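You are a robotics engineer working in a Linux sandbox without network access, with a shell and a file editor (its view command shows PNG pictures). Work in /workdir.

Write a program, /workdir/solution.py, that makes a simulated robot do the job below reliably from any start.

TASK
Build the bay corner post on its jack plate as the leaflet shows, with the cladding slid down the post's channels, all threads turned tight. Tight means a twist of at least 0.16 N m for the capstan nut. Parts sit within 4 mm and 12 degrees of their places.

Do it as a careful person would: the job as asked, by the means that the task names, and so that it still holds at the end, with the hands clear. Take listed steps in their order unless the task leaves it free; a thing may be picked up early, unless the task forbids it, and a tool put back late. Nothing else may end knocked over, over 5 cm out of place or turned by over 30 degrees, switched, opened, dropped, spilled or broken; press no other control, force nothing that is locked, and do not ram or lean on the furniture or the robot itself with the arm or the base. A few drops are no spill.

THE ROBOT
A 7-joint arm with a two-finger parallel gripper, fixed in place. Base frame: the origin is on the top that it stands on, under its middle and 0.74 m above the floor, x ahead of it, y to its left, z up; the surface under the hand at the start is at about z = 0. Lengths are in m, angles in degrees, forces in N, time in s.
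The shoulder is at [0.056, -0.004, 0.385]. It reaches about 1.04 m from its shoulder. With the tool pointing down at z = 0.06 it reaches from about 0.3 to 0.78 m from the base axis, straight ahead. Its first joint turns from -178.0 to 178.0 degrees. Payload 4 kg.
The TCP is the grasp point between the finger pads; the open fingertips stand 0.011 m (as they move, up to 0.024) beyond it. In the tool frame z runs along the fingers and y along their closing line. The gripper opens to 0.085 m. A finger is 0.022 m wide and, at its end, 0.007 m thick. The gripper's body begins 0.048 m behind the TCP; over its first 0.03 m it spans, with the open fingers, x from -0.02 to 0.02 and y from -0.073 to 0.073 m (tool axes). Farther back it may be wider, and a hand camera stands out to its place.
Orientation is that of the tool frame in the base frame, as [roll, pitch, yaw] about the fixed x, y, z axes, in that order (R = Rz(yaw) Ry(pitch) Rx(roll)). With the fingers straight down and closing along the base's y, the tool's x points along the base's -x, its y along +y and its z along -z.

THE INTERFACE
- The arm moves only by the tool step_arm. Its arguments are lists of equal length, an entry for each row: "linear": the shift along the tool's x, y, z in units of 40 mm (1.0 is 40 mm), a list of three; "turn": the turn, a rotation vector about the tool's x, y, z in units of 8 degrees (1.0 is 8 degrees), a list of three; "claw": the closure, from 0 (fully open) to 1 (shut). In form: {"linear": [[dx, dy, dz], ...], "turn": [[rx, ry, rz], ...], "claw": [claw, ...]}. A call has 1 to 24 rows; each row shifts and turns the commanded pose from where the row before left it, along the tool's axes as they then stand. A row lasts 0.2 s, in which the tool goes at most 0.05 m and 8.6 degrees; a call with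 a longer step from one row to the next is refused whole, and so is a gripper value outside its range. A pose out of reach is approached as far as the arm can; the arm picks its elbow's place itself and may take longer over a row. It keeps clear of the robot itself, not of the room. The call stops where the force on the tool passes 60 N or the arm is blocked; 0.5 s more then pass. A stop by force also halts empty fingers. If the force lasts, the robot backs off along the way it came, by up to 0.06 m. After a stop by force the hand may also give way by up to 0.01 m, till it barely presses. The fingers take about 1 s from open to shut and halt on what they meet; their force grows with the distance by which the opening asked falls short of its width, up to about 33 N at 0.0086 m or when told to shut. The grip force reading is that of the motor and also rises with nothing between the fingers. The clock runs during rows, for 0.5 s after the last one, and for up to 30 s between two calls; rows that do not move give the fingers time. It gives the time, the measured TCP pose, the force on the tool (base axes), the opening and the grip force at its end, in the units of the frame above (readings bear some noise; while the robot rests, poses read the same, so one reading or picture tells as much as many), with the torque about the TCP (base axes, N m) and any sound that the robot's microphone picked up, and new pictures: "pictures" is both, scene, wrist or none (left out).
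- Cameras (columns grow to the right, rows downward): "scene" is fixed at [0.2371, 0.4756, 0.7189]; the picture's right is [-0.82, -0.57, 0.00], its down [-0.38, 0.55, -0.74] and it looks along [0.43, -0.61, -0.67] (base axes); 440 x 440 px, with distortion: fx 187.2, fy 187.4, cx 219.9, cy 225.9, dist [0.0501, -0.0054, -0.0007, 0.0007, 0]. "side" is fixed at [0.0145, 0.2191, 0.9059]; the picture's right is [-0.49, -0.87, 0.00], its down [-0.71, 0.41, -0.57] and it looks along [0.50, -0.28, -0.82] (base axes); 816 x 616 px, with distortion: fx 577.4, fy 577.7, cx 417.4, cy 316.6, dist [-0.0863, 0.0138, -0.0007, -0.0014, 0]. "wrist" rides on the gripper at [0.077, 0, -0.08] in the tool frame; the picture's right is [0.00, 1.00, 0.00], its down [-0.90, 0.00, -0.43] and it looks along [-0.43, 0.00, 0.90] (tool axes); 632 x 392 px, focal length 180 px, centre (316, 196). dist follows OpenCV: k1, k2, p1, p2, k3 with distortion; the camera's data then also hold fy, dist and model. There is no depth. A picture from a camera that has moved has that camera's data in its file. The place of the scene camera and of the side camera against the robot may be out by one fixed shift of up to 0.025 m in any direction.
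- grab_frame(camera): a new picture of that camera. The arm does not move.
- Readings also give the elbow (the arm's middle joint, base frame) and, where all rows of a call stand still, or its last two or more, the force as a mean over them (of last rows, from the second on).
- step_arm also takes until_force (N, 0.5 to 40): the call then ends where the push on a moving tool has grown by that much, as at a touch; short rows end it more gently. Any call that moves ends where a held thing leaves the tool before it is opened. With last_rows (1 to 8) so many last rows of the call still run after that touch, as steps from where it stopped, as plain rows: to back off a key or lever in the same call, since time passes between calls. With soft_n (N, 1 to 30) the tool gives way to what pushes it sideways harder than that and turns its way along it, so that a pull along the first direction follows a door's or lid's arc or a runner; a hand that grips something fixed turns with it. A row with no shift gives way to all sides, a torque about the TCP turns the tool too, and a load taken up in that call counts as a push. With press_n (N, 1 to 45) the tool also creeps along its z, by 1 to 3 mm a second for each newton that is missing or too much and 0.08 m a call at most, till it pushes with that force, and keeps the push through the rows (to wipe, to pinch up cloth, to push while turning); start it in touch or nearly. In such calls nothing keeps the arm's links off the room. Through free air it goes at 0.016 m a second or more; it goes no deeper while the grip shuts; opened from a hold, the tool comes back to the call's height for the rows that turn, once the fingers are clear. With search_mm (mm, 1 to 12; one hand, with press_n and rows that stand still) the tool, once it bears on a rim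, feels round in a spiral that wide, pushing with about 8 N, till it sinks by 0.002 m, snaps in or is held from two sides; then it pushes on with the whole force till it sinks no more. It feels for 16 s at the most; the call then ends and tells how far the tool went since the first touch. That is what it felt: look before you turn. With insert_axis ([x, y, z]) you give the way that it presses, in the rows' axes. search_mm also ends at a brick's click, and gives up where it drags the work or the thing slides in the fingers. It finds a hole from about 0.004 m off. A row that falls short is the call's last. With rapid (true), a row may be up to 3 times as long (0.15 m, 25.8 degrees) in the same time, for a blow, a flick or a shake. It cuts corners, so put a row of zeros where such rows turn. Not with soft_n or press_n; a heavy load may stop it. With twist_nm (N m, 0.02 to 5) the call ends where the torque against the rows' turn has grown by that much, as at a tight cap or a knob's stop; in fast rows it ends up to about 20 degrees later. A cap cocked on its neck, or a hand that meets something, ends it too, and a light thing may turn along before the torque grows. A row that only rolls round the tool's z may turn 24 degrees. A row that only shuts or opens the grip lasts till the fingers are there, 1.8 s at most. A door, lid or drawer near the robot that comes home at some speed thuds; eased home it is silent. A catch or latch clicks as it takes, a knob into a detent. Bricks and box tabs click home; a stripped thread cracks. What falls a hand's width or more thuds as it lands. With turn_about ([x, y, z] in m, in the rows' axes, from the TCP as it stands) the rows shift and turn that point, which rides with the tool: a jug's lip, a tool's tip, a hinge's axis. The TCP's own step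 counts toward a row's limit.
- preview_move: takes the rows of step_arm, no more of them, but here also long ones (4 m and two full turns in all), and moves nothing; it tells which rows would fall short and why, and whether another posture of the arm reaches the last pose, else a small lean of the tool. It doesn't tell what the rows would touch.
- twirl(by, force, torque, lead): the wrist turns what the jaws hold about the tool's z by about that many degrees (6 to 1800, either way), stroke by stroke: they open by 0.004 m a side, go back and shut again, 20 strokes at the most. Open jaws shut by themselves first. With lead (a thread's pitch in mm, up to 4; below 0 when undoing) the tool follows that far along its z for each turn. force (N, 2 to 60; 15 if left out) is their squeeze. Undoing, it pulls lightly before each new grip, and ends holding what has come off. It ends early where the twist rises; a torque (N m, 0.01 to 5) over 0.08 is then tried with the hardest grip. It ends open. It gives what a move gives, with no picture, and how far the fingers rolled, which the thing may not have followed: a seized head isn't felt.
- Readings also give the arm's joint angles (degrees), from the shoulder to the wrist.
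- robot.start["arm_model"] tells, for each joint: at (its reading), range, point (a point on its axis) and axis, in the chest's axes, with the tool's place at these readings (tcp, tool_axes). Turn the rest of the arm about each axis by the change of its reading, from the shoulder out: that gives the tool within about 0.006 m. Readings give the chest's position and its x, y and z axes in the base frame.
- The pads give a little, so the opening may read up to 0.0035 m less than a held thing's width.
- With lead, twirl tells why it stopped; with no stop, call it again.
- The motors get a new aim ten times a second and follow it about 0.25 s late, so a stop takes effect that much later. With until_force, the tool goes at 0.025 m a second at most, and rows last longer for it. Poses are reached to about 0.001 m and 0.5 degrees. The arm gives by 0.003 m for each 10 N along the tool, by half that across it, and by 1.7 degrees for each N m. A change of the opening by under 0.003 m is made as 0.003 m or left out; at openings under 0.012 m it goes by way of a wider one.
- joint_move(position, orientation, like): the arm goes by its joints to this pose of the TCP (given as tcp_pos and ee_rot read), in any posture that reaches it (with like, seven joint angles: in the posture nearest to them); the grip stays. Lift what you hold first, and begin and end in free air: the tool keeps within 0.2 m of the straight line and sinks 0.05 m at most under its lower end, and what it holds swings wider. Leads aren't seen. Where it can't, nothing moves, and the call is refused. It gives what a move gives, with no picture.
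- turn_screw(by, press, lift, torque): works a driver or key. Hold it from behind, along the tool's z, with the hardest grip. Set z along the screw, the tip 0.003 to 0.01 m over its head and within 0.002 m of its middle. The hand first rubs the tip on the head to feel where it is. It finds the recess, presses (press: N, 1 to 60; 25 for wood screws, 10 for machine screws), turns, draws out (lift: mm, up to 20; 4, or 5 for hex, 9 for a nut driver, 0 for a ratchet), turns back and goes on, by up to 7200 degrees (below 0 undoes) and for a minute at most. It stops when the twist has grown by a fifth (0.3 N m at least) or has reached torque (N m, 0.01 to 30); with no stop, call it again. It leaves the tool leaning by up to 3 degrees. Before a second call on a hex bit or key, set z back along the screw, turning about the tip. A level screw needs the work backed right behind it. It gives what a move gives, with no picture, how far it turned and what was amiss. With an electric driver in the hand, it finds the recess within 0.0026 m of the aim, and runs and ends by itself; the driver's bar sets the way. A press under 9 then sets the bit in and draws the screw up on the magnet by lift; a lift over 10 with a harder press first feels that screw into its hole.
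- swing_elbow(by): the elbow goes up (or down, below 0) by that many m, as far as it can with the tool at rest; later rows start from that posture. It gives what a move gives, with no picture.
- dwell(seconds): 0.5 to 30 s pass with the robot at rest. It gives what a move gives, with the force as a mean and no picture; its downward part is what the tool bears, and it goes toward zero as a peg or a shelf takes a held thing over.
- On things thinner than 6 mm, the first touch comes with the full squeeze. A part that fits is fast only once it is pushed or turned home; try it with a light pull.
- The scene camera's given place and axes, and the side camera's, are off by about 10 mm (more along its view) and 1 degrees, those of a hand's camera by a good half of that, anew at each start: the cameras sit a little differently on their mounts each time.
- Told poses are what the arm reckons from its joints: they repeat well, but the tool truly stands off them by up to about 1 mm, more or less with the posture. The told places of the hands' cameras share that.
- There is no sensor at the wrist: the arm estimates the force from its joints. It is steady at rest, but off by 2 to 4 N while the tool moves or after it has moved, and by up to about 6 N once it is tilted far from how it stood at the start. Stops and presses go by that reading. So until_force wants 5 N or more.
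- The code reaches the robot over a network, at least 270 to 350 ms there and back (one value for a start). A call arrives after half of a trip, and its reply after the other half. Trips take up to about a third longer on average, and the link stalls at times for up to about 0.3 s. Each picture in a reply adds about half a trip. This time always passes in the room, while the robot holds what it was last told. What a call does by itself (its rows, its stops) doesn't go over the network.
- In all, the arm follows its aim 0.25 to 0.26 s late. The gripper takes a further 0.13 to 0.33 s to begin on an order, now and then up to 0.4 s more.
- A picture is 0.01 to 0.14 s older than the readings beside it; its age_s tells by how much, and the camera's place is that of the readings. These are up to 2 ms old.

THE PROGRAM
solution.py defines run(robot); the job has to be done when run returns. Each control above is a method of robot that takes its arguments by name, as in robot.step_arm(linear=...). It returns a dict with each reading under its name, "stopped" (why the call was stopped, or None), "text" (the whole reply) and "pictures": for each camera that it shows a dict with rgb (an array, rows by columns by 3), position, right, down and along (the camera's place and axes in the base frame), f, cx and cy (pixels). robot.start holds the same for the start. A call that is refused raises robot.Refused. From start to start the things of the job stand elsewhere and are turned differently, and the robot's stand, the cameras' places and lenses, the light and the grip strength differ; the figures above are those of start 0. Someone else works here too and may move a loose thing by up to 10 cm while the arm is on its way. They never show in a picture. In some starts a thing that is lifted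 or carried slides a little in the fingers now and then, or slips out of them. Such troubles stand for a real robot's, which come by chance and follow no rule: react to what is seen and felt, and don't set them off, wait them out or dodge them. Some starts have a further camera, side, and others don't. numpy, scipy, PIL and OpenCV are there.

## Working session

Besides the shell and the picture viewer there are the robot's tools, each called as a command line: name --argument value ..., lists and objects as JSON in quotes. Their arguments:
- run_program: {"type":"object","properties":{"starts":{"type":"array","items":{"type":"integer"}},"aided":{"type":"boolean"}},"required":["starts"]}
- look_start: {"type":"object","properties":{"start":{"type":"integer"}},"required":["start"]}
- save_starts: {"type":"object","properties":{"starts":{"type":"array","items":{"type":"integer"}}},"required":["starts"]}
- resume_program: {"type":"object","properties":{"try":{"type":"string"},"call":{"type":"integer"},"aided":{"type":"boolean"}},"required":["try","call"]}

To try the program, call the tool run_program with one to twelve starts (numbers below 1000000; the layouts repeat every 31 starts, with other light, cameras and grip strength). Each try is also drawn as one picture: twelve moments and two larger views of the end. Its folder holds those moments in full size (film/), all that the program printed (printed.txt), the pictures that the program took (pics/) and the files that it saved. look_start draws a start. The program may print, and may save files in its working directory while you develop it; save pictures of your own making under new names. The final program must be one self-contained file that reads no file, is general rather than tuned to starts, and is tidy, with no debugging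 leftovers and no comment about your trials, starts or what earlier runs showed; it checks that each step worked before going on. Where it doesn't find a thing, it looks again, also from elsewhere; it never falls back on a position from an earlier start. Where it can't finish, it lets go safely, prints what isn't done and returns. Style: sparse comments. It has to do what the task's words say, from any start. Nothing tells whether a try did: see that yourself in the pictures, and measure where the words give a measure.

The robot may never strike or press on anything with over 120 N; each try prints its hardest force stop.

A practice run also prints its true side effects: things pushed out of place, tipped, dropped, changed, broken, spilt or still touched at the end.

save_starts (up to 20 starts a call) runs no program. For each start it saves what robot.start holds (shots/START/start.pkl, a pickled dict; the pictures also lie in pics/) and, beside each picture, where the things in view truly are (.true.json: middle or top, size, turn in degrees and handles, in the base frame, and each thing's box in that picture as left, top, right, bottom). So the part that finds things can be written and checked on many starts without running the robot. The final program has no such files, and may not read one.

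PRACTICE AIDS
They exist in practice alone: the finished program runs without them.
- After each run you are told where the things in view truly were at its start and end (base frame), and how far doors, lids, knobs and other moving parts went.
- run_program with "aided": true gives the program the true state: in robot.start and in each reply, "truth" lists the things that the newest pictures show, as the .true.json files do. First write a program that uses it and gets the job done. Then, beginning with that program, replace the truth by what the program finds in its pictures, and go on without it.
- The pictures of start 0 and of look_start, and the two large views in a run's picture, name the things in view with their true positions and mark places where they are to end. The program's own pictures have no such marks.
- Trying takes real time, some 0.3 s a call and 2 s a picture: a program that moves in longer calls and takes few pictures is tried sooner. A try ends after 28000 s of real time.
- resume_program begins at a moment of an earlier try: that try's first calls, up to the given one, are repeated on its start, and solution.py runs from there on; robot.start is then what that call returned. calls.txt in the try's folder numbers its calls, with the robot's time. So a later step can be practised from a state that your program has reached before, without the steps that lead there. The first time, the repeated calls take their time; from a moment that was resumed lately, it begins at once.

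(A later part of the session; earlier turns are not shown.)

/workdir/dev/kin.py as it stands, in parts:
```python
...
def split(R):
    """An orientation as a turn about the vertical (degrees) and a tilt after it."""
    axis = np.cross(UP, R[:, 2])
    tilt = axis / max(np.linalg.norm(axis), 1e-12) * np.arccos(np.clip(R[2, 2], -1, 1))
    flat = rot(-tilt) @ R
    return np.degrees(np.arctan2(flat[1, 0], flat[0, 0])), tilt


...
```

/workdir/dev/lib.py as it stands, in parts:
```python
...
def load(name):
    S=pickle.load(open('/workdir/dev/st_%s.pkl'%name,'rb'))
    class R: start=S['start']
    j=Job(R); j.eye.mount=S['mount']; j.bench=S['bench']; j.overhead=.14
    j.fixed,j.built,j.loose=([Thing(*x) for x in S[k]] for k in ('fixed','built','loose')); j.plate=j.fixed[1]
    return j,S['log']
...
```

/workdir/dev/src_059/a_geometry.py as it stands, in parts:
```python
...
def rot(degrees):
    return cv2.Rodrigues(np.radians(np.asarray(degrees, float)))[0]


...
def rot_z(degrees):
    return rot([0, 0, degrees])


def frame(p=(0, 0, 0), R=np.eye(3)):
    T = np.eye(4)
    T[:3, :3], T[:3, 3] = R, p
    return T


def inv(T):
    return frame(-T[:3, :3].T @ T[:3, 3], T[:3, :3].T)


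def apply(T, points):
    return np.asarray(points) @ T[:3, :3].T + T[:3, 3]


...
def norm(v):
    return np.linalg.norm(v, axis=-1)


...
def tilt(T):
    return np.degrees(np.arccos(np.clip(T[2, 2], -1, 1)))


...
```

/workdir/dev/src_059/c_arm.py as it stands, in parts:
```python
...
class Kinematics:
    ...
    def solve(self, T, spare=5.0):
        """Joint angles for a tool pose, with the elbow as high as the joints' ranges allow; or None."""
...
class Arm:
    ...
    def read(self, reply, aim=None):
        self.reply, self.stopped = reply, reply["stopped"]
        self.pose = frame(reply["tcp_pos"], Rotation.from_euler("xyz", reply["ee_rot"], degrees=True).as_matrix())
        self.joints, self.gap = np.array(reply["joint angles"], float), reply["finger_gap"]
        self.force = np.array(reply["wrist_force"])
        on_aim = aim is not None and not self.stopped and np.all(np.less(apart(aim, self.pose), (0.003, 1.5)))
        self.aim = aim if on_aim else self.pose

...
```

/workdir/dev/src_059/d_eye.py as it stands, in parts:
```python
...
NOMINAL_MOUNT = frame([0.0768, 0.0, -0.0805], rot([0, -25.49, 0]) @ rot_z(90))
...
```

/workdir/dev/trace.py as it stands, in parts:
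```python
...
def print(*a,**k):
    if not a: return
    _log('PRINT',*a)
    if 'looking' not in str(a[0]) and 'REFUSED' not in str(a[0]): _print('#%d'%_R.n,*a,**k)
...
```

run_program --starts '[360,361,362,363,364,365,366,367,368,369,370,371]'

```text
start 360: the program ran to its end; ended at 675 s after 241 calls; force stops 0; side effects: none; picture: runs/059_start360/film.png
truly, at the start (base frame, m): thrust washer middle [0.497, 0.167, 0.004], turned 51.0 degrees; post foot middle [0.18, 0.175, 0.015], turned -45.0 degrees; corner post middle [0.191, 0.504, 0.055], turned 5.0 degrees; frame adaptor middle [0.48, 0.366, 0.055], turned 115.0 degrees; frame adaptor middle [0.633, 0.304, 0.055], turned -160.0 degrees; corner cover middle [0.316, 0.294, 0.055], turned -27.0 degrees; post head middle [0.699, 0.115, 0.02], turned -31.0 degrees; capstan nut middle [0.886, 0.34, 0.009], turned 106.0 degrees; leaflet middle [0.527, 0.579, 0.133], turned -13.0 degrees; jack plate middle [0.45, 0.26, 0.03], turned 0.0 degrees
truly, at the end (base frame, m): thrust washer middle [0.45, 0.261, 0.036], turned 143.0 degrees; post foot middle [0.449, 0.261, 0.055], turned -90.0 degrees; corner post middle [0.45, 0.261, 0.101], turned -90.0 degrees; frame adaptor middle [0.45, 0.294, 0.101], turned 90.0 degrees; frame adaptor middle [0.482, 0.262, 0.101], turned 0.0 degrees; corner cover middle [0.445, 0.256, 0.101], turned -180.0 degrees; post head middle [0.451, 0.262, 0.158], turned 0.0 degrees; capstan nut middle [0.45, 0.26, 0.023], turned -167.0 degrees; jack plate middle [0.45, 0.26, 0.03], turned -1.0 degrees; leaflet middle [0.527, 0.579, 0.133], turned -13.0 degrees
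The post is built.

start 361: the program ran to its end; ended at 779 s after 283 calls; force stops 0; side effects: none; picture: runs/059_start361/film.png
truly, at the start (base frame, m): thrust washer middle [0.262, 0.188, 0.004], turned -173.0 degrees; post foot middle [0.709, 0.404, 0.015], turned -60.0 degrees; corner post middle [0.604, 0.471, 0.055], turned 56.0 degrees; frame adaptor middle [0.439, 0.198, 0.055], turned -123.0 degrees; frame adaptor middle [0.28, 0.344, 0.055], turned -108.0 degrees; corner cover middle [0.572, 0.175, 0.055], turned 171.0 degrees; post head middle [0.302, -0.131, 0.02], turned -167.0 degrees; capstan nut middle [0.504, 0.112, 0.009], turned 84.0 degrees; leaflet middle [0.796, 0.116, 0.133], turned -132.0 degrees; jack plate middle [0.502, 0.276, 0.03], turned -135.0 degrees
truly, at the end (base frame, m): thrust washer middle [0.503, 0.276, 0.036], turned 174.0 degrees; post foot middle [0.502, 0.276, 0.055], turned -45.0 degrees; corner post middle [0.502, 0.277, 0.101], turned 45.0 degrees; frame adaptor middle [0.525, 0.254, 0.101], turned -45.0 degrees; frame adaptor middle [0.48, 0.254, 0.101], turned -135.0 degrees; corner cover middle [0.502, 0.284, 0.101], turned 45.0 degrees; post head middle [0.503, 0.277, 0.158], turned -135.0 degrees; capstan nut middle [0.502, 0.276, 0.023], turned 112.0 degrees; jack plate middle [0.502, 0.276, 0.03], turned -136.0 degrees; leaflet middle [0.796, 0.116, 0.133], turned -132.0 degrees
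the washer has moved; looking for it
The post is built.

start 362: the program ran to its end; ended at 1447 s after 505 calls; force stops 0; side effects: none; picture: runs/059_start362/film.png
truly, at the start (base frame, m): thrust washer middle [0.497, -0.054, 0.004], turned -15.0 degrees; post foot middle [0.706, 0.368, 0.015], turned -76.0 degrees; corner post middle [0.707, 0.215, 0.055], turned 47.0 degrees; frame adaptor middle [0.229, -0.204, 0.055], turned -41.0 degrees; frame adaptor middle [0.436, 0.04, 0.055], turned 142.0 degrees; corner cover middle [0.657, 0.061, 0.055], turned 128.0 degrees; post head middle [0.318, -0.049, 0.02], turned -53.0 degrees; capstan nut middle [0.426, -0.148, 0.009], turned -157.0 degrees; leaflet middle [0.798, -0.147, 0.133], turned -137.0 degrees
truly, at the end (base frame, m): thrust washer middle [0.574, 0.134, 0.036], turned 15.0 degrees; post foot middle [0.573, 0.134, 0.055], turned -44.0 degrees; corner post middle [0.573, 0.133, 0.101], turned 46.0 degrees; frame adaptor middle [0.551, 0.11, 0.101], turned -134.0 degrees; frame adaptor middle [0.596, 0.112, 0.101], turned -44.0 degrees; corner cover middle [0.573, 0.141, 0.101], turned 46.0 degrees; post head middle [0.573, 0.134, 0.158], turned -44.0 degrees; capstan nut middle [0.573, 0.134, 0.023], turned -106.0 degrees; jack plate middle [0.573, 0.134, 0.03], turned -135.0 degrees; leaflet middle [0.798, -0.147, 0.133], turned -137.0 degrees
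the nut slipped out of the fingers; looking for it
the nut slipped out of the fingers; looking for it
the adaptor slipped out of the fingers; looking for it
the adaptor slipped out of the fingers; looking for it
the adaptor was not set down upright; looking for it
the adaptor slipped out of the fingers; looking for it
The post is built.

start 363: the program ran to its end; ended at 1379 s after 485 calls; force stops 0; side effects: none; picture: runs/059_start363/film.png
truly, at the start (base frame, m): thrust washer middle [0.575, 0.098, 0.004], turned 44.0 degrees; post foot middle [0.347, 0.335, 0.015], turned -58.0 degrees; corner post middle [0.19, 0.422, 0.055], turned 118.0 degrees; frame adaptor middle [0.65, 0.292, 0.055], turned 86.0 degrees; frame adaptor middle [0.543, 0.462, 0.055], turned -79.0 degrees; corner cover middle [0.182, 0.246, 0.055], turned -162.0 degrees; post head middle [0.64, 0.495, 0.02], turned -93.0 degrees; capstan nut middle [0.464, 0.156, 0.009], turned 55.0 degrees; jack plate middle [0.5, 0.31, 0.03], turned 0.0 degrees; leaflet middle [0.523, 0.658, 0.133], turned 1.0 degrees
truly, at the end (base frame, m): thrust washer middle [0.5, 0.31, 0.036], turned 67.0 degrees; post foot middle [0.5, 0.311, 0.055], turned -90.0 degrees; corner post middle [0.5, 0.311, 0.101], turned 0.0 degrees; frame adaptor middle [0.532, 0.311, 0.101], turned 0.0 degrees; frame adaptor middle [0.501, 0.344, 0.101], turned 90.0 degrees; corner cover middle [0.494, 0.306, 0.101], turned 180.0 degrees; post head middle [0.501, 0.312, 0.158], turned -90.0 degrees; capstan nut middle [0.5, 0.31, 0.023], turned 54.0 degrees; jack plate middle [0.5, 0.31, 0.03], turned -1.0 degrees; leaflet middle [0.523, 0.658, 0.133], turned 1.0 degrees
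the cover slipped out of the fingers; looking for it
the cover was not set down upright; looking for it
the cover has moved; looking for it
the adaptor slipped out of the fingers; looking for it
the adaptor was not set down upright; looking for it
the head slipped out of the fingers; looking for it
The post is built.

start 364: the program ran to its end; ended at 2190 s after 655 calls; force stops 0; side effects: bay adaptor1 on the floor; picture: runs/059_start364/film.png
truly, at the start (base frame, m): thrust washer middle [0.364, 0.302, 0.004], turned -70.0 degrees; post foot middle [0.303, 0.138, 0.015], turned -8.0 degrees; corner post middle [0.396, 0.048, 0.055], turned 170.0 degrees; frame adaptor middle [0.406, 0.35, 0.055], turned 16.0 degrees; frame adaptor middle [0.638, 0.493, 0.055], turned 152.0 degrees; corner cover middle [0.209, 0.213, 0.055], turned 122.0 degrees; post head middle [0.577, 0.392, 0.02], turned -53.0 degrees; capstan nut middle [0.479, 0.287, 0.009], turned 141.0 degrees; jack plate middle [0.417, 0.219, 0.03], turned 45.0 degrees
truly, at the end (base frame, m): thrust washer middle [0.416, 0.22, 0.036], turned -8.0 degrees; post foot middle [0.417, 0.219, 0.055], turned 47.0 degrees; corner post middle [0.416, 0.219, 0.101], turned -132.0 degrees; frame adaptor middle [0.392, 0.24, 0.101], turned 138.0 degrees; frame adaptor middle [1.526, -0.596, -0.729], turned -131.0 degrees; corner cover middle [0.417, 0.212, 0.101], turned -132.0 degrees; post head middle [0.575, 0.392, 0.02], turned -44.0 degrees; capstan nut middle [0.417, 0.219, 0.023], turned 173.0 degrees; jack plate middle [0.417, 0.219, 0.03], turned 44.0 degrees
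the nut slipped out of the fingers; looking for it
the nut had to be pushed into the open; looking for it
the foot slipped out of the fingers; looking for it
the adaptor slipped out of the fingers; looking for it
the adaptor slipped out of the fingers; looking for it
Stopped: not found: adaptor. Not fitted: adaptor, head

start 365: the program ran to its end; ended at 1094 s after 367 calls; force stops 0; side effects: none; picture: runs/059_start365/film.png
truly, at the start (base frame, m): thrust washer middle [0.395, 0.086, 0.004], turned -138.0 degrees; post foot middle [0.194, 0.278, 0.015], turned -14.0 degrees; corner post middle [0.306, 0.44, 0.055], turned -13.0 degrees; frame adaptor middle [0.435, 0.383, 0.055], turned -71.0 degrees; frame adaptor middle [0.413, 0.002, 0.055], turned -163.0 degrees; corner cover middle [0.442, 0.531, 0.055], turned -114.0 degrees; post head middle [0.357, -0.174, 0.02], turned -157.0 degrees; capstan nut middle [0.288, 0.15, 0.009], turned -110.0 degrees; jack plate middle [0.31, 0.3, 0.03], turned -90.0 degrees
truly, at the end (base frame, m): thrust washer middle [0.31, 0.301, 0.036], turned -48.0 degrees; post foot middle [0.31, 0.299, 0.055], turned 90.0 degrees; corner post middle [0.31, 0.299, 0.101], turned 0.0 degrees; frame adaptor middle [0.31, 0.267, 0.101], turned -90.0 degrees; frame adaptor middle [0.342, 0.299, 0.101], turned 0.0 degrees; corner cover middle [0.305, 0.305, 0.101], turned 91.0 degrees; post head middle [0.311, 0.3, 0.158], turned -90.0 degrees; capstan nut middle [0.31, 0.3, 0.023], turned -78.0 degrees; jack plate middle [0.31, 0.3, 0.03], turned -90.0 degrees; leaflet middle [0.647, 0.363, 0.133], turned -84.0 degrees
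the cover has moved; looking for it
the cover slipped out of the fingers; looking for it
The post is built.

start 366: the program ran to its end; ended at 614 s after 222 calls; force stops 0; side effects: none; picture: runs/059_start366/film.png
truly, at the start (base frame, m): thrust washer middle [0.661, -0.017, 0.004], turned 140.0 degrees; post foot middle [0.635, 0.198, 0.015], turned -9.0 degrees; corner post middle [0.751, 0.237, 0.055], turned 72.0 degrees; frame adaptor middle [0.339, -0.086, 0.055], turned 63.0 degrees; frame adaptor middle [0.578, -0.069, 0.055], turned 134.0 degrees; corner cover middle [0.678, 0.076, 0.055], turned 117.0 degrees; post head middle [0.285, -0.163, 0.02], turned 97.0 degrees; capstan nut middle [0.512, -0.232, 0.009], turned 17.0 degrees; jack plate middle [0.502, 0.064, 0.03], turned -135.0 degrees; leaflet middle [0.833, -0.116, 0.133], turned -134.0 degrees
truly, at the end (base frame, m): thrust washer middle [0.503, 0.064, 0.036], turned 111.0 degrees; post foot middle [0.502, 0.064, 0.055], turned -46.0 degrees; corner post middle [0.503, 0.065, 0.101], turned 134.0 degrees; frame adaptor middle [0.525, 0.042, 0.101], turned -46.0 degrees; frame adaptor middle [0.479, 0.043, 0.101], turned -136.0 degrees; corner cover middle [0.503, 0.072, 0.101], turned 44.0 degrees; post head middle [0.503, 0.065, 0.158], turned 134.0 degrees; capstan nut middle [0.502, 0.064, 0.023], turned 44.0 degrees; jack plate middle [0.502, 0.064, 0.03], turned -136.0 degrees; leaflet middle [0.833, -0.116, 0.133], turned -134.0 degrees
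The post is built.

start 367: the program ran to its end; ended at 676 s after 244 calls; force stops 0; side effects: none; picture: runs/059_start367/film.png
truly, at the start (base frame, m): thrust washer middle [0.462, 0.473, 0.004], turned 70.0 degrees; post foot middle [0.132, 0.316, 0.015], turned 63.0 degrees; corner post middle [0.364, 0.182, 0.055], turned 108.0 degrees; frame adaptor middle [0.657, 0.334, 0.055], turned -125.0 degrees; frame adaptor middle [0.588, 0.228, 0.055], turned -165.0 degrees; corner cover middle [0.336, 0.455, 0.055], turned -31.0 degrees; post head middle [0.801, 0.347, 0.02], turned 154.0 degrees; capstan nut middle [0.519, 0.341, 0.009], turned -89.0 degrees
truly, at the end (base frame, m): thrust washer middle [0.4, 0.311, 0.036], turned 67.0 degrees; post foot middle [0.4, 0.311, 0.055], turned 0.0 degrees; corner post middle [0.401, 0.311, 0.101], turned 90.0 degrees; frame adaptor middle [0.401, 0.343, 0.101], turned 89.0 degrees; frame adaptor middle [0.433, 0.311, 0.101], turned -1.0 degrees; corner cover middle [0.396, 0.305, 0.101], turned -180.0 degrees; post head middle [0.402, 0.312, 0.158], turned 179.0 degrees; capstan nut middle [0.4, 0.31, 0.023], turned -90.0 degrees; jack plate middle [0.4, 0.31, 0.03], turned -1.0 degrees; leaflet middle [0.417, 0.64, 0.133], turned -6.0 degrees
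The post is built.

start 368: the program ran to its end; ended at 945 s after 333 calls; force stops 0; side effects: none; picture: runs/059_start368/film.png
truly, at the start (base frame, m): thrust washer middle [0.426, 0.3, 0.004], turned 47.0 degrees; post foot middle [0.234, 0.277, 0.015], turned -103.0 degrees; corner post middle [0.318, 0.015, 0.055], turned 52.0 degrees; frame adaptor middle [0.514, 0.507, 0.055], turned 166.0 degrees; frame adaptor middle [0.619, 0.221, 0.055], turned 103.0 degrees; corner cover middle [0.194, 0.162, 0.055], turned 48.0 degrees; post head middle [0.605, 0.604, 0.02], turned -143.0 degrees; capstan nut middle [0.303, 0.107, 0.009], turned -56.0 degrees; leaflet middle [0.172, 0.505, 0.133], turned 38.0 degrees; jack plate middle [0.346, 0.219, 0.03], turned 45.0 degrees
truly, at the end (base frame, m): thrust washer middle [0.346, 0.219, 0.036], turned 47.0 degrees; post foot middle [0.347, 0.219, 0.055], turned -136.0 degrees; corner post middle [0.347, 0.219, 0.101], turned 134.0 degrees; frame adaptor middle [0.37, 0.241, 0.101], turned 44.0 degrees; frame adaptor middle [0.326, 0.242, 0.101], turned 134.0 degrees; corner cover middle [0.347, 0.212, 0.101], turned -136.0 degrees; post head middle [0.348, 0.219, 0.158], turned 134.0 degrees; capstan nut middle [0.346, 0.219, 0.023], turned -28.0 degrees; jack plate middle [0.346, 0.219, 0.03], turned 44.0 degrees; leaflet middle [0.172, 0.505, 0.133], turned 38.0 degrees
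the nut has moved; looking for it
the nut slipped out of the fingers; looking for it
the head slipped out of the fingers; looking for it
The post is built.

start 369: the program ran to its end; ended at 842 s after 302 calls; force stops 0; side effects: none; picture: runs/059_start369/film.png
truly, at the start (base frame, m): thrust washer middle [0.444, 0.203, 0.004], turned -84.0 degrees; post foot middle [0.388, 0.473, 0.015], turned -130.0 degrees; corner post middle [0.108, 0.307, 0.055], turned 159.0 degrees; frame adaptor middle [0.596, 0.378, 0.055], turned 122.0 degrees; frame adaptor middle [0.719, 0.491, 0.055], turned 50.0 degrees; corner cover middle [0.16, 0.434, 0.055], turned -174.0 degrees; post head middle [0.72, 0.264, 0.02], turned 13.0 degrees; capstan nut middle [0.512, 0.365, 0.009], turned 85.0 degrees; leaflet middle [0.361, 0.655, 0.133], turned 3.0 degrees; jack plate middle [0.4, 0.31, 0.03], turned 0.0 degrees
truly, at the end (base frame, m): thrust washer middle [0.4, 0.31, 0.036], turned -112.0 degrees; post foot middle [0.4, 0.311, 0.055], turned -179.0 degrees; corner post middle [0.401, 0.311, 0.101], turned 90.0 degrees; frame adaptor middle [0.4, 0.343, 0.101], turned 91.0 degrees; frame adaptor middle [0.433, 0.311, 0.101], turned 0.0 degrees; corner cover middle [0.395, 0.306, 0.101], turned -180.0 degrees; post head middle [0.401, 0.311, 0.158], turned 1.0 degrees; capstan nut middle [0.4, 0.31, 0.023], turned 85.0 degrees; jack plate middle [0.4, 0.31, 0.03], turned -1.0 degrees; leaflet middle [0.361, 0.655, 0.133], turned 3.0 degrees
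the post slipped out of the fingers; looking for it
the adaptor slipped out of the fingers; looking for it
The post is built.

start 370: the program ran to its end; ended at 696 s after 252 calls; force stops 0; side effects: none; picture: runs/059_start370/film.png
truly, at the start (base frame, m): thrust washer middle [0.649, -0.225, 0.004], turned 125.0 degrees; post foot middle [0.179, 0.115, 0.015], turned -70.0 degrees; corner post middle [0.305, 0.241, 0.055], turned 4.0 degrees; frame adaptor middle [0.601, 0.054, 0.055], turned 132.0 degrees; frame adaptor middle [0.716, -0.04, 0.055], turned -139.0 degrees; corner cover middle [0.463, 0.157, 0.055], turned 23.0 degrees; post head middle [0.497, -0.082, 0.02], turned -85.0 degrees; capstan nut middle [0.617, -0.141, 0.009], turned -56.0 degrees; leaflet middle [0.607, 0.329, 0.133], turned -42.0 degrees; jack plate middle [0.361, 0.078, 0.03], turned -45.0 degrees
truly, at the end (base frame, m): thrust washer middle [0.361, 0.078, 0.036], turned 156.0 degrees; post foot middle [0.361, 0.078, 0.055], turned -135.0 degrees; corner post middle [0.362, 0.078, 0.101], turned 45.0 degrees; frame adaptor middle [0.384, 0.101, 0.101], turned 45.0 degrees; frame adaptor middle [0.384, 0.056, 0.101], turned -46.0 degrees; corner cover middle [0.355, 0.078, 0.101], turned 135.0 degrees; post head middle [0.362, 0.079, 0.158], turned -45.0 degrees; capstan nut middle [0.361, 0.078, 0.023], turned -32.0 degrees; jack plate middle [0.361, 0.078, 0.03], turned -46.0 degrees; leaflet middle [0.607, 0.329, 0.133], turned -42.0 degrees
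The post is built.

start 371: the program ran to its end; ended at 837 s after 308 calls; force stops 0; side effects: none; picture: runs/059_start371/film.png
truly, at the start (base frame, m): thrust washer middle [0.465, 0.37, 0.004], turned -92.0 degrees; post foot middle [0.129, 0.307, 0.015], turned 90.0 degrees; corner post middle [0.163, 0.425, 0.055], turned 132.0 degrees; frame adaptor middle [0.57, 0.416, 0.055], turned 73.0 degrees; frame adaptor middle [0.534, 0.304, 0.055], turned 1.0 degrees; corner cover middle [-0.02, 0.268, 0.055], turned 172.0 degrees; post head middle [0.738, 0.298, 0.02], turned -2.0 degrees; capstan nut middle [0.33, 0.485, 0.009], turned 107.0 degrees
truly, at the end (base frame, m): thrust washer middle [0.299, 0.31, 0.036], turned -32.0 degrees; post foot middle [0.299, 0.31, 0.055], turned 179.0 degrees; corner post middle [0.299, 0.309, 0.101], turned 179.0 degrees; frame adaptor middle [0.332, 0.308, 0.101], turned -1.0 degrees; frame adaptor middle [0.3, 0.342, 0.101], turned 89.0 degrees; corner cover middle [0.294, 0.304, 0.101], turned 179.0 degrees; post head middle [0.3, 0.309, 0.158], turned -1.0 degrees; capstan nut middle [0.3, 0.31, 0.023], turned 103.0 degrees; jack plate middle [0.3, 0.31, 0.03], turned -1.0 degrees; leaflet middle [0.199, 0.655, 0.133], turned 6.0 degrees
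the head slipped out of the fingers; looking for it
the head slipped out of the fingers; looking for it
The post is built.
```

View /workdir/runs/059_start364/film.png

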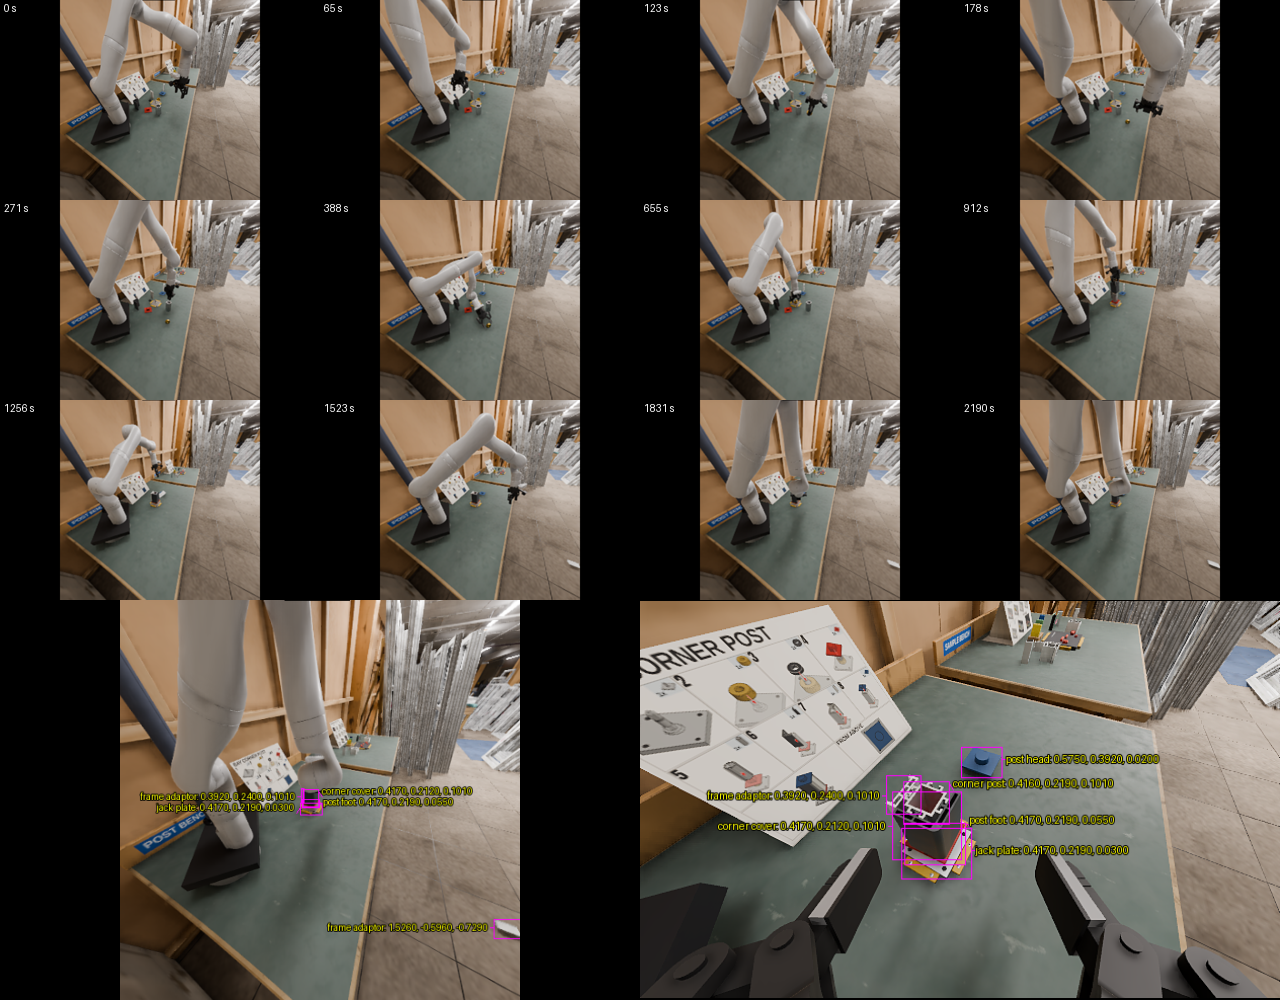

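```bash
cd /workdir; awk '{printf "%s:%s:%s ", $1,$2,substr($4,1,2)} END{print ""}' runs/059_start364/calls.txt | fold -w 220 | tail -22; ls runs/059_start364/pics/*_wrist.png | wc -l; ls runs/059_start364/film
```

```text
.1:st 317:931.1:st 318:936.8:st 319:938.8:st 320:940.0:st 321:940.4:gr 322:942.0:st 323:943.3:st 324:947.5:jo 325:948.9:st 326:949.3:gr 327:951.4:st 328:951.7:gr 329:954.5:st 330:954.8:gr 331:957.4:st 332:960.0:st 333:96
5.6:st 334:968.8:st 335:972.6:jo 336:973.0:gr 337:974.5:st 338:974.9:gr 339:976.4:st 340:977.7:st 341:979.1:st 342:980.4:st 343:980.7:gr 344:982.3:st 345:983.3:st 346:984.4:st 347:984.7:gr 348:986.3:st 349:987.4:st 350:9
88.4:st 351:989.4:st 352:990.4:st 353:991.5:st 354:996.5:st 355:998.0:st 356:999.6:st 357:1001.2:st 358:1003.6:st 359:1004.0:gr 360:1005.5:st 361:1006.6:st 362:1007.6:st 363:1008.0:gr 364:1009.5:st 365:1010.6:st 366:1011
.6:st 367:1012.6:st 368:1013.6:st 369:1014.6:st 370:1019.5:st 371:1021.0:st 372:1022.5:st 373:1024.0:st 374:1026.4:st 375:1026.8:gr 376:1028.3:st 377:1029.4:st 378:1030.4:st 379:1030.8:gr 380:1032.4:st 381:1034.0:st 382:
1039.0:st 383:1040.5:st 384:1042.1:st 385:1044.6:st 386:1045.0:gr 387:1046.5:st 388:1047.7:st 389:1048.0:gr 390:1049.6:st 391:1054.6:st 392:1056.2:st 393:1057.7:st 394:1059.3:st 395:1061.7:st 396:1062.1:gr 397:1063.6:st 
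398:1064.7:st 399:1065.0:gr 400:1066.7:st 401:1067.7:st 402:1068.7:st 403:1069.7:st 404:1070.8:st 405:1071.9:st 406:1076.9:st 407:1078.4:st 408:1079.9:st 409:1081.5:st 410:1084.0:st 411:1087.3:st 412:1088.6:st 413:1089.0
:gr 414:1095.6:st 415:1095.9:gr 416:1097.9:st 417:1100.4:st 418:1101.8:st 419:1103.3:st 420:1104.3:st 421:1105.6:jo 422:1106.0:gr 423:1108.0:st 424:1108.3:gr 425:1111.0:st 426:1111.4:gr 427:1113.9:st 428:1116.7:st 429:11
19.9:st 430:1120.2:gr 431:1121.8:st 432:1122.2:gr 433:1123.8:st 434:1124.8:st 435:1125.8:st 436:1126.9:st 437:1127.9:st 438:1128.9:st 439:1134.8:st 440:1136.2:st 441:1137.4:st 442:1137.8:gr 443:1139.5:st 444:1140.6:st 44
5:1143.6:jo 446:1146.5:jo 447:1147.7:st 448:1148.0:gr 449:1150.4:st 450:1150.8:gr 451:1153.5:st 452:1153.8:gr 453:1155.0:st 454:1156.1:st 455:1157.2:st 456:1158.2:st 457:1159.3:st 458:1161.4:st 459:1163.8:st 460:1169.2:s
t 461:1170.8:st 462:1172.7:st 463:1174.2:st 464:1177.2:jo 465:1179.7:st 466:1180.0:gr 467:1183.6:st 468:1194.5:jo 469:1197.4:st 470:1197.8:gr 471:1201.3:jo 472:1201.7:gr 473:1214.7:jo 474:1215.0:gr 475:1218.1:jo 476:1218
.4:gr 477:1255.6:jo 478:1256.0:gr 479:1260.0:jo 480:1260.4:gr 481:1265.4:jo 482:1265.7:gr 483:1270.1:jo 484:1270.4:gr 485:1292.5:jo 486:1292.8:gr 487:1297.8:jo 488:1298.1:gr 489:1303.2:jo 490:1303.6:gr 491:1307.8:jo 492:
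1308.2:gr 493:1331.6:st 494:1332.8:st 495:1340.4:jo 496:1340.7:gr 497:1344.1:st 498:1344.4:gr 499:1348.3:st 500:1348.6:gr 501:1349.9:st 502:1352.1:st 503:1355.2:st 504:1359.8:st 505:1361.2:st 506:1363.2:st 507:1364.9:st 
508:1370.1:jo 509:1371.5:st 510:1371.8:gr 511:1373.6:st 512:1378.6:jo 513:1379.6:st 514:1380.0:gr 515:1385.4:jo 516:1385.8:gr 517:1389.6:jo 518:1390.0:gr 519:1410.0:jo 520:1410.4:gr 521:1415.8:jo 522:1416.2:gr 523:1421.4
:jo 524:1421.8:gr 525:1425.8:jo 526:1426.1:gr 527:1467.0:jo 528:1467.4:gr 529:1470.6:jo 530:1470.9:gr 531:1477.4:jo 532:1477.8:gr 533:1481.8:jo 534:1482.1:gr 535:1523.3:jo 536:1523.7:gr 537:1528.9:jo 538:1529.2:gr 539:15
34.3:jo 540:1534.6:gr 541:1538.7:jo 542:1539.0:gr 543:1576.6:jo 544:1576.9:gr 545:1578.7:jo 546:1579.1:gr 547:1580.9:jo 548:1581.2:gr 549:1584.0:jo 550:1584.3:gr 551:1587.0:jo 552:1589.4:jo 553:1589.7:gr 554:1621.8:jo 55
5:1622.2:gr 556:1623.9:st 557:1630.8:jo 558:1632.3:st 559:1632.6:gr 560:1635.0:jo 561:1635.4:gr 562:1674.4:jo 563:1674.7:gr 564:1679.2:jo 565:1683.5:jo 566:1683.8:gr 567:1686.2:jo 568:1686.5:gr 569:1689.7:jo 570:1690.0:g
r 571:1727.0:jo 572:1727.3:gr 573:1729.0:st 574:1735.9:jo 575:1737.3:st 576:1737.6:gr 577:1740.1:jo 578:1740.4:gr 579:1772.0:st 580:1779.8:jo 581:1787.5:jo 582:1789.0:st 583:1789.2:gr 584:1791.2:st 585:1794.8:jo 586:1798
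.3:jo 587:1799.8:st 588:1800.1:gr 589:1831.5:st 590:1835.6:jo 591:1839.7:jo 592:1840.1:gr 593:1843.0:jo 594:1843.3:gr 595:1845.9:jo 596:1846.2:gr 597:1848.9:jo 598:1849.3:gr 599:1851.1:jo 600:1851.5:gr 601:1891.4:jo 602:
1891.7:gr 603:1893.6:st 604:1897.1:jo 605:1900.5:jo 606:1902.0:st 607:1902.3:gr 608:1904.4:st 609:1909.1:jo 610:1913.6:jo 611:1918.1:jo 612:1919.9:st 613:1920.2:gr 614:1950.5:st 615:1958.6:jo 616:1966.7:jo 617:1968.6:st 
618:1968.9:gr 619:1970.5:st 620:1978.7:jo 621:1979.9:st 622:1980.2:gr 623:1981.9:st 624:1986.4:jo 625:1990.7:jo 626:1992.2:st 627:1992.5:gr 628:1995.8:jo 629:1996.2:gr 630:2033.0:jo 631:2033.3:gr 632:2037.3:jo 633:2041.1
:jo 634:2041.4:gr 635:2043.8:jo 636:2044.2:gr 637:2047.3:jo 638:2047.6:gr 639:2090.9:jo 640:2091.3:gr 641:2094.5:jo 642:2094.9:gr 643:2126.4:st 644:2134.3:jo 645:2142.1:jo 646:2143.5:st 647:2143.8:gr 648:2146.4:st 649:21
49.6:jo 650:2152.5:jo 651:2155.4:jo 652:2157.3:st 653:2157.6:gr 654:2187.5:st 655:2189.4:st 
186
00_0s.png
01_65s.png
02_123s.png
03_178s.png
04_271s.png
05_388s.png
06_655s.png
07_912s.png
08_1256s.png
09_1523s.png
10_1831s.png
11_2190s.png
```

```bash
cd /workdir; python3 - <<'E'
import cv2,glob,numpy as np
d='runs/059_start364/'
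calls=[l.split() for l in open(d+'calls.txt')]
gr=[int(c[0]) for c in calls if c[3]=='grab_frame']
fs=sorted(glob.glob(d+'pics/*_wrist.png'))[1:]
print(len(gr),len(fs))
M=dict(zip(gr,fs))
ks=[448,450+0,453,466,470,472,486,488,490,496,498,500,510,514,516]
ks=[min(gr,key=lambda g:abs(g-k)) for k in ks]
ims=[cv2.imread(M[k]) for k in ks]
for im,k in zip(ims,ks): cv2.putText(im,str(k),(5,25),0,1,(0,0,255),2)
cv2.imwrite('dev/v.jpg',np.vstack([np.hstack(ims[i:i+3]) for i in range(0,15,3)]))
E
```

```text
185 185
```

View /workdir/dev/v.jpg

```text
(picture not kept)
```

```bash
cd /workdir; cat > dev/t124.py <<'E'
exec(open('/workdir/dev/lib.py').read())
import json
d='/workdir/runs/059_start364/'
gr=[int(l.split()[0]) for l in open(d+'calls.txt') if 'grab' in l]
M=dict(zip(gr,sorted(glob.glob(d+'pics/*_wrist.json'))[1:]))
B=frame([.417,.219,0],rot_z(44))
def cam(k):
    j=json.load(open(M[k])); return frame(j['position'],np.array([j[x] for x in('right','down','along')]).T)
A=0;b=0
for k,aside in zip((510,514,516,518),(20,0,-20,20)):
    C=cam(k); r=C[:3,:3]@rot([0,aside,0])@[0,-.2,1]; r/=norm(r); P=np.eye(3)-np.outer(r,r); A=A+P; b=b+P@C[:3,3]
p=np.linalg.solve(A,b); print('looked at',p,'bench',apply(inv(B),p))
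print('picked at',apply(inv(B),(cam(500)@inv(NOMINAL_MOUNT))[:3,3]),'tilt',tilt(cam(500)@inv(NOMINAL_MOUNT)))
def hit(k,u,v):
    C=cam(k); r=C[:3,:3]@[(u-316)/180,(v-196)/180,1]; return apply(inv(B),C[:3,3]-r*C[2,3]/r[2])
print('front edge',hit(510,72,203),hit(510,600,88),hit(516,325,5),hit(516,225,380))
print('floor',apply(inv(B),[1.526,-.596,-.729]),'robot',apply(inv(B),[0,0,0]))
E
python3 dev/t124.py; sed -n 500,508p runs/059_start364/calls.txt
```

```text
looked at [0.74 0.02 0.03] bench [ 0.09 -0.37  0.03]
picked at [ 0.22 -0.02  0.05] tilt 160.47383584657666
front edge [ 0.66 -0.41  0.  ] [-0.33 -0.41  0.  ] [ 0.4 -0.4  0. ] [-0.32 -0.43  0.  ]
floor [ 0.23 -1.36 -0.73] robot [-0.45  0.13  0.  ]
500 1348.6 s grab_frame
501 1349.9 s step_arm
502 1352.1 s step_arm
503 1355.2 s step_arm
504 1359.8 s step_arm
505 1361.2 s step_arm
506 1363.2 s step_arm
507 1364.9 s step_arm
508 1370.1 s joint_move
```

```bash
cd /workdir; cat > dev/t125.py <<'E'
# how near the bench's edges loads were carried
exec(open('/workdir/dev/lib.py').read())
import os
fs=sorted(glob.glob('/workdir/runs/*/log.pkl')); fs=[f for f in fs if int(f.split('/')[-2][:3])>=26]
out=[]
for f in fs[int(sys.argv[1])::2]:
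    log=pickle.load(open(f,'rb')); tr={}
    for k,kw,o in log:
        if not isinstance(o,str):
            for t in o.get('truth') or []: tr.setdefault(t['name'],t)
    if 'leaflet' not in tr or 'jack plate' not in tr: continue
    p,l=tr['jack plate'],tr['leaflet']
    B=max((frame([*p['centre'][:2],0],rot_z(p['yaw']+a)) for a in range(0,360,90)),key=lambda B:apply(inv(B),l['centre'])[1])
    T=None; cur=[]
    for i,(k,kw,o) in enumerate(log):
        if isinstance(o,str) or 'tcp_pos' not in o: continue
        held=k=='step_arm' and kw['claw'][0]==1 and T is not None
        if held:
            P=T
            for a,b in zip(kw['linear'],kw['turn']):
                P=P@frame(np.array(a)*.04,rot(np.array(b)*8)); cur.append(np.r_[apply(inv(B),P[:3,3]),180-tilt(P)])
        elif k!='grab_frame' and k!='joint_move' and cur:
            if len(cur)>12: out.append((f.split('/')[-2],i,np.array(cur)))
            cur=[]
        T=frame(o['tcp_pos'],Rotation.from_euler('xyz',o['ee_rot'],degrees=True).as_matrix())
pickle.dump(out,open('/tmp/carry%s.pkl'%sys.argv[1],'wb'))
E
(python3 dev/t125.py 0 & python3 dev/t125.py 1; wait); python3 - <<'E'
import pickle,numpy as np
np.set_printoptions(precision=2,suppress=True)
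O=sum((pickle.load(open('/tmp/carry%d.pkl'%i,'rb')) for i in (0,1)),[])
y=np.array([c[:,1].min() for _,_,c in O]); print(len(O),np.percentile(y,[0,1,2,5,10,25,50]))
x=np.array([np.abs(c[:,0]).max() for _,_,c in O]); print(np.percentile(x,[50,90,95,98,99,100]))
z=np.array([c[:,2].max() for _,_,c in O]); print(np.percentile(z,[50,90,95,98,99,100]))
for r,i,c in sorted(O,key=lambda o:o[2][:,1].min())[:30]: print(r,i,c[0],c[c[:,1].argmin()],c[-1],'zmax %.2f'%c[:,2].max())
E
```

```text
1137 [-0.67 -0.52 -0.47 -0.28 -0.25 -0.2  -0.02]
[0.19 0.38 0.43 0.47 0.5  0.86]
[0.25 0.29 0.31 0.34 0.35 0.44]
050_start10 653 [ 0.18 -0.4   0.06 50.1 ] [ 0.24 -0.67  0.33 45.15] [ 0.14 -0.27  0.08 39.1 ] zmax 0.35
031_start8 291 [ 0.04 -0.24  0.03 45.1 ] [-0.08 -0.64  0.23 37.16] [ 0.06 -0.25  0.04 72.2 ] zmax 0.34
050_start16 488 [-0.1  -0.3   0.07 59.9 ] [-0.35 -0.56  0.25 44.84] [-0.15 -0.19  0.08 32.8 ] zmax 0.29
048_start5 217 [ 0.12 -0.22  0.03 40.1 ] [ 0.32 -0.55  0.24 40.1 ] [ 0.1  -0.24  0.02 49.91] zmax 0.26
037_start4 201 [-0.01 -0.24  0.03 40.66] [-0.18 -0.55  0.22 34.9 ] [ 0.01 -0.24  0.02 49.5 ] zmax 0.27
031_start5 313 [ 0.32 -0.15  0.05 49.9 ] [ 0.28 -0.55  0.24 42.88] [ 0.1  -0.24  0.03 71.6 ] zmax 0.34
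036_start268 241 [-0.19 -0.16  0.03 19.7 ] [-0.24 -0.54  0.28 51.02] [-0.03 -0.2   0.07 70.1 ] zmax 0.31
048_start5 97 [ 0.13 -0.19  0.03 39.9 ] [ 0.26 -0.54  0.22 33.48] [ 0.11 -0.23  0.02 50.9 ] zmax 0.26
048_start8 146 [-0.01 -0.25  0.03 53.  ] [-0.16 -0.53  0.17 34.38] [-0.02 -0.23  0.02 40.21] zmax 0.23
048_start21 99 [ 0.06 -0.25  0.03 52.  ] [-0.14 -0.52  0.22 34.93] [ 0.05 -0.23  0.02 42.4 ] zmax 0.26
042_start11 202 [ 0.01 -0.2   0.03 29.9 ] [-0.17 -0.52  0.25 37.59] [ 0.06 -0.24  0.07 60.2 ] zmax 0.31
050_start16 547 [ 0.   -0.23  0.07 20.  ] [-0.22 -0.52  0.26 38.63] [-0.09 -0.25  0.08 70.2 ] zmax 0.34
031_start5 119 [-0.03 -0.13  0.03 50.2 ] [ 0.24 -0.51  0.25 37.44] [ 0.03 -0.25  0.04 71.71] zmax 0.36
049_start2 95 [ 0.1  -0.23  0.03 50.  ] [ 0.33 -0.51  0.2  38.97] [ 0.12 -0.22  0.05 40.95] zmax 0.23
048_start5 142 [ 0.1  -0.23  0.03 48.4 ] [ 0.33 -0.51  0.2  39.27] [ 0.11 -0.22  0.02 39.9 ] zmax 0.23
031_start1 312 [ 0.25 -0.11  0.05 50.  ] [-0.1  -0.5   0.26 51.01] [-0.11 -0.23  0.03 72.  ] zmax 0.34
050_start7 275 [ 0.06 -0.24  0.03 20.1 ] [-0.12 -0.49  0.22 32.13] [ 0.08 -0.25  0.07 69.9 ] zmax 0.31
037_start1 113 [-0.16 -0.22  0.03 39.8 ] [-0.31 -0.49  0.2  30.65] [-0.18 -0.21  0.03 49.2 ] zmax 0.26
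037_start4 353 [-0.02 -0.26  0.05 52.11] [-0.25 -0.49  0.26 46.66] [-0.06 -0.17  0.08 60.1 ] zmax 0.32
049_start12 99 [ 0.11 -0.22  0.03 50.  ] [ 0.26 -0.48  0.19 33.66] [ 0.06 -0.21  0.02 40.6 ] zmax 0.23
050_start25 320 [-0.13 -0.22  0.03 30.  ] [-0.27 -0.48  0.23 34.63] [-0.11 -0.22  0.07 59.7 ] zmax 0.31
037_start4 150 [-0.02 -0.17  0.02 50.2 ] [-0.16 -0.47  0.2  27.72] [-0.02 -0.24  0.03 38.3 ] zmax 0.26
049_start12 159 [ 0.3  -0.2   0.03 40.2 ] [ 0.27 -0.47  0.22 42.59] [ 0.11 -0.23  0.02 50.3 ] zmax 0.24
039_start9 185 [-0.1  -0.09  0.07 19.8 ] [-0.25 -0.47  0.3  50.28] [ 0.05 -0.27  0.08 70.1 ] zmax 0.34
050_start10 600 [ 0.29 -0.02  0.07 20.2 ] [ 0.49 -0.46  0.25 46.46] [ 0.19 -0.25  0.31 69.84] zmax 0.31
037_start0 53 [ 0.02 -0.2   0.02 49.9 ] [ 0.22 -0.46  0.21 32.14] [ 0.06 -0.23  0.03 41.9 ] zmax 0.26
037_start4 302 [-0.17  0.05  0.08 60.  ] [-0.28 -0.46  0.4  56.48] [-0.02 -0.26  0.05 52.23] zmax 0.44
048_start8 99 [-0.01 -0.13  0.03 39.9 ] [-0.06 -0.45  0.22 35.73] [-0.01 -0.24  0.02 49.4 ] zmax 0.26
037_start2 94 [ 0.13 -0.21  0.03 40.  ] [ 0.28 -0.42  0.22 35.21] [ 0.11 -0.22  0.03 47.45] zmax 0.26
031_start1 147 [-0.15 -0.21  0.04  1.91] [-0.26 -0.41  0.2  33.67] [-0.19 -0.21  0.04 72.5 ] zmax 0.27
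```

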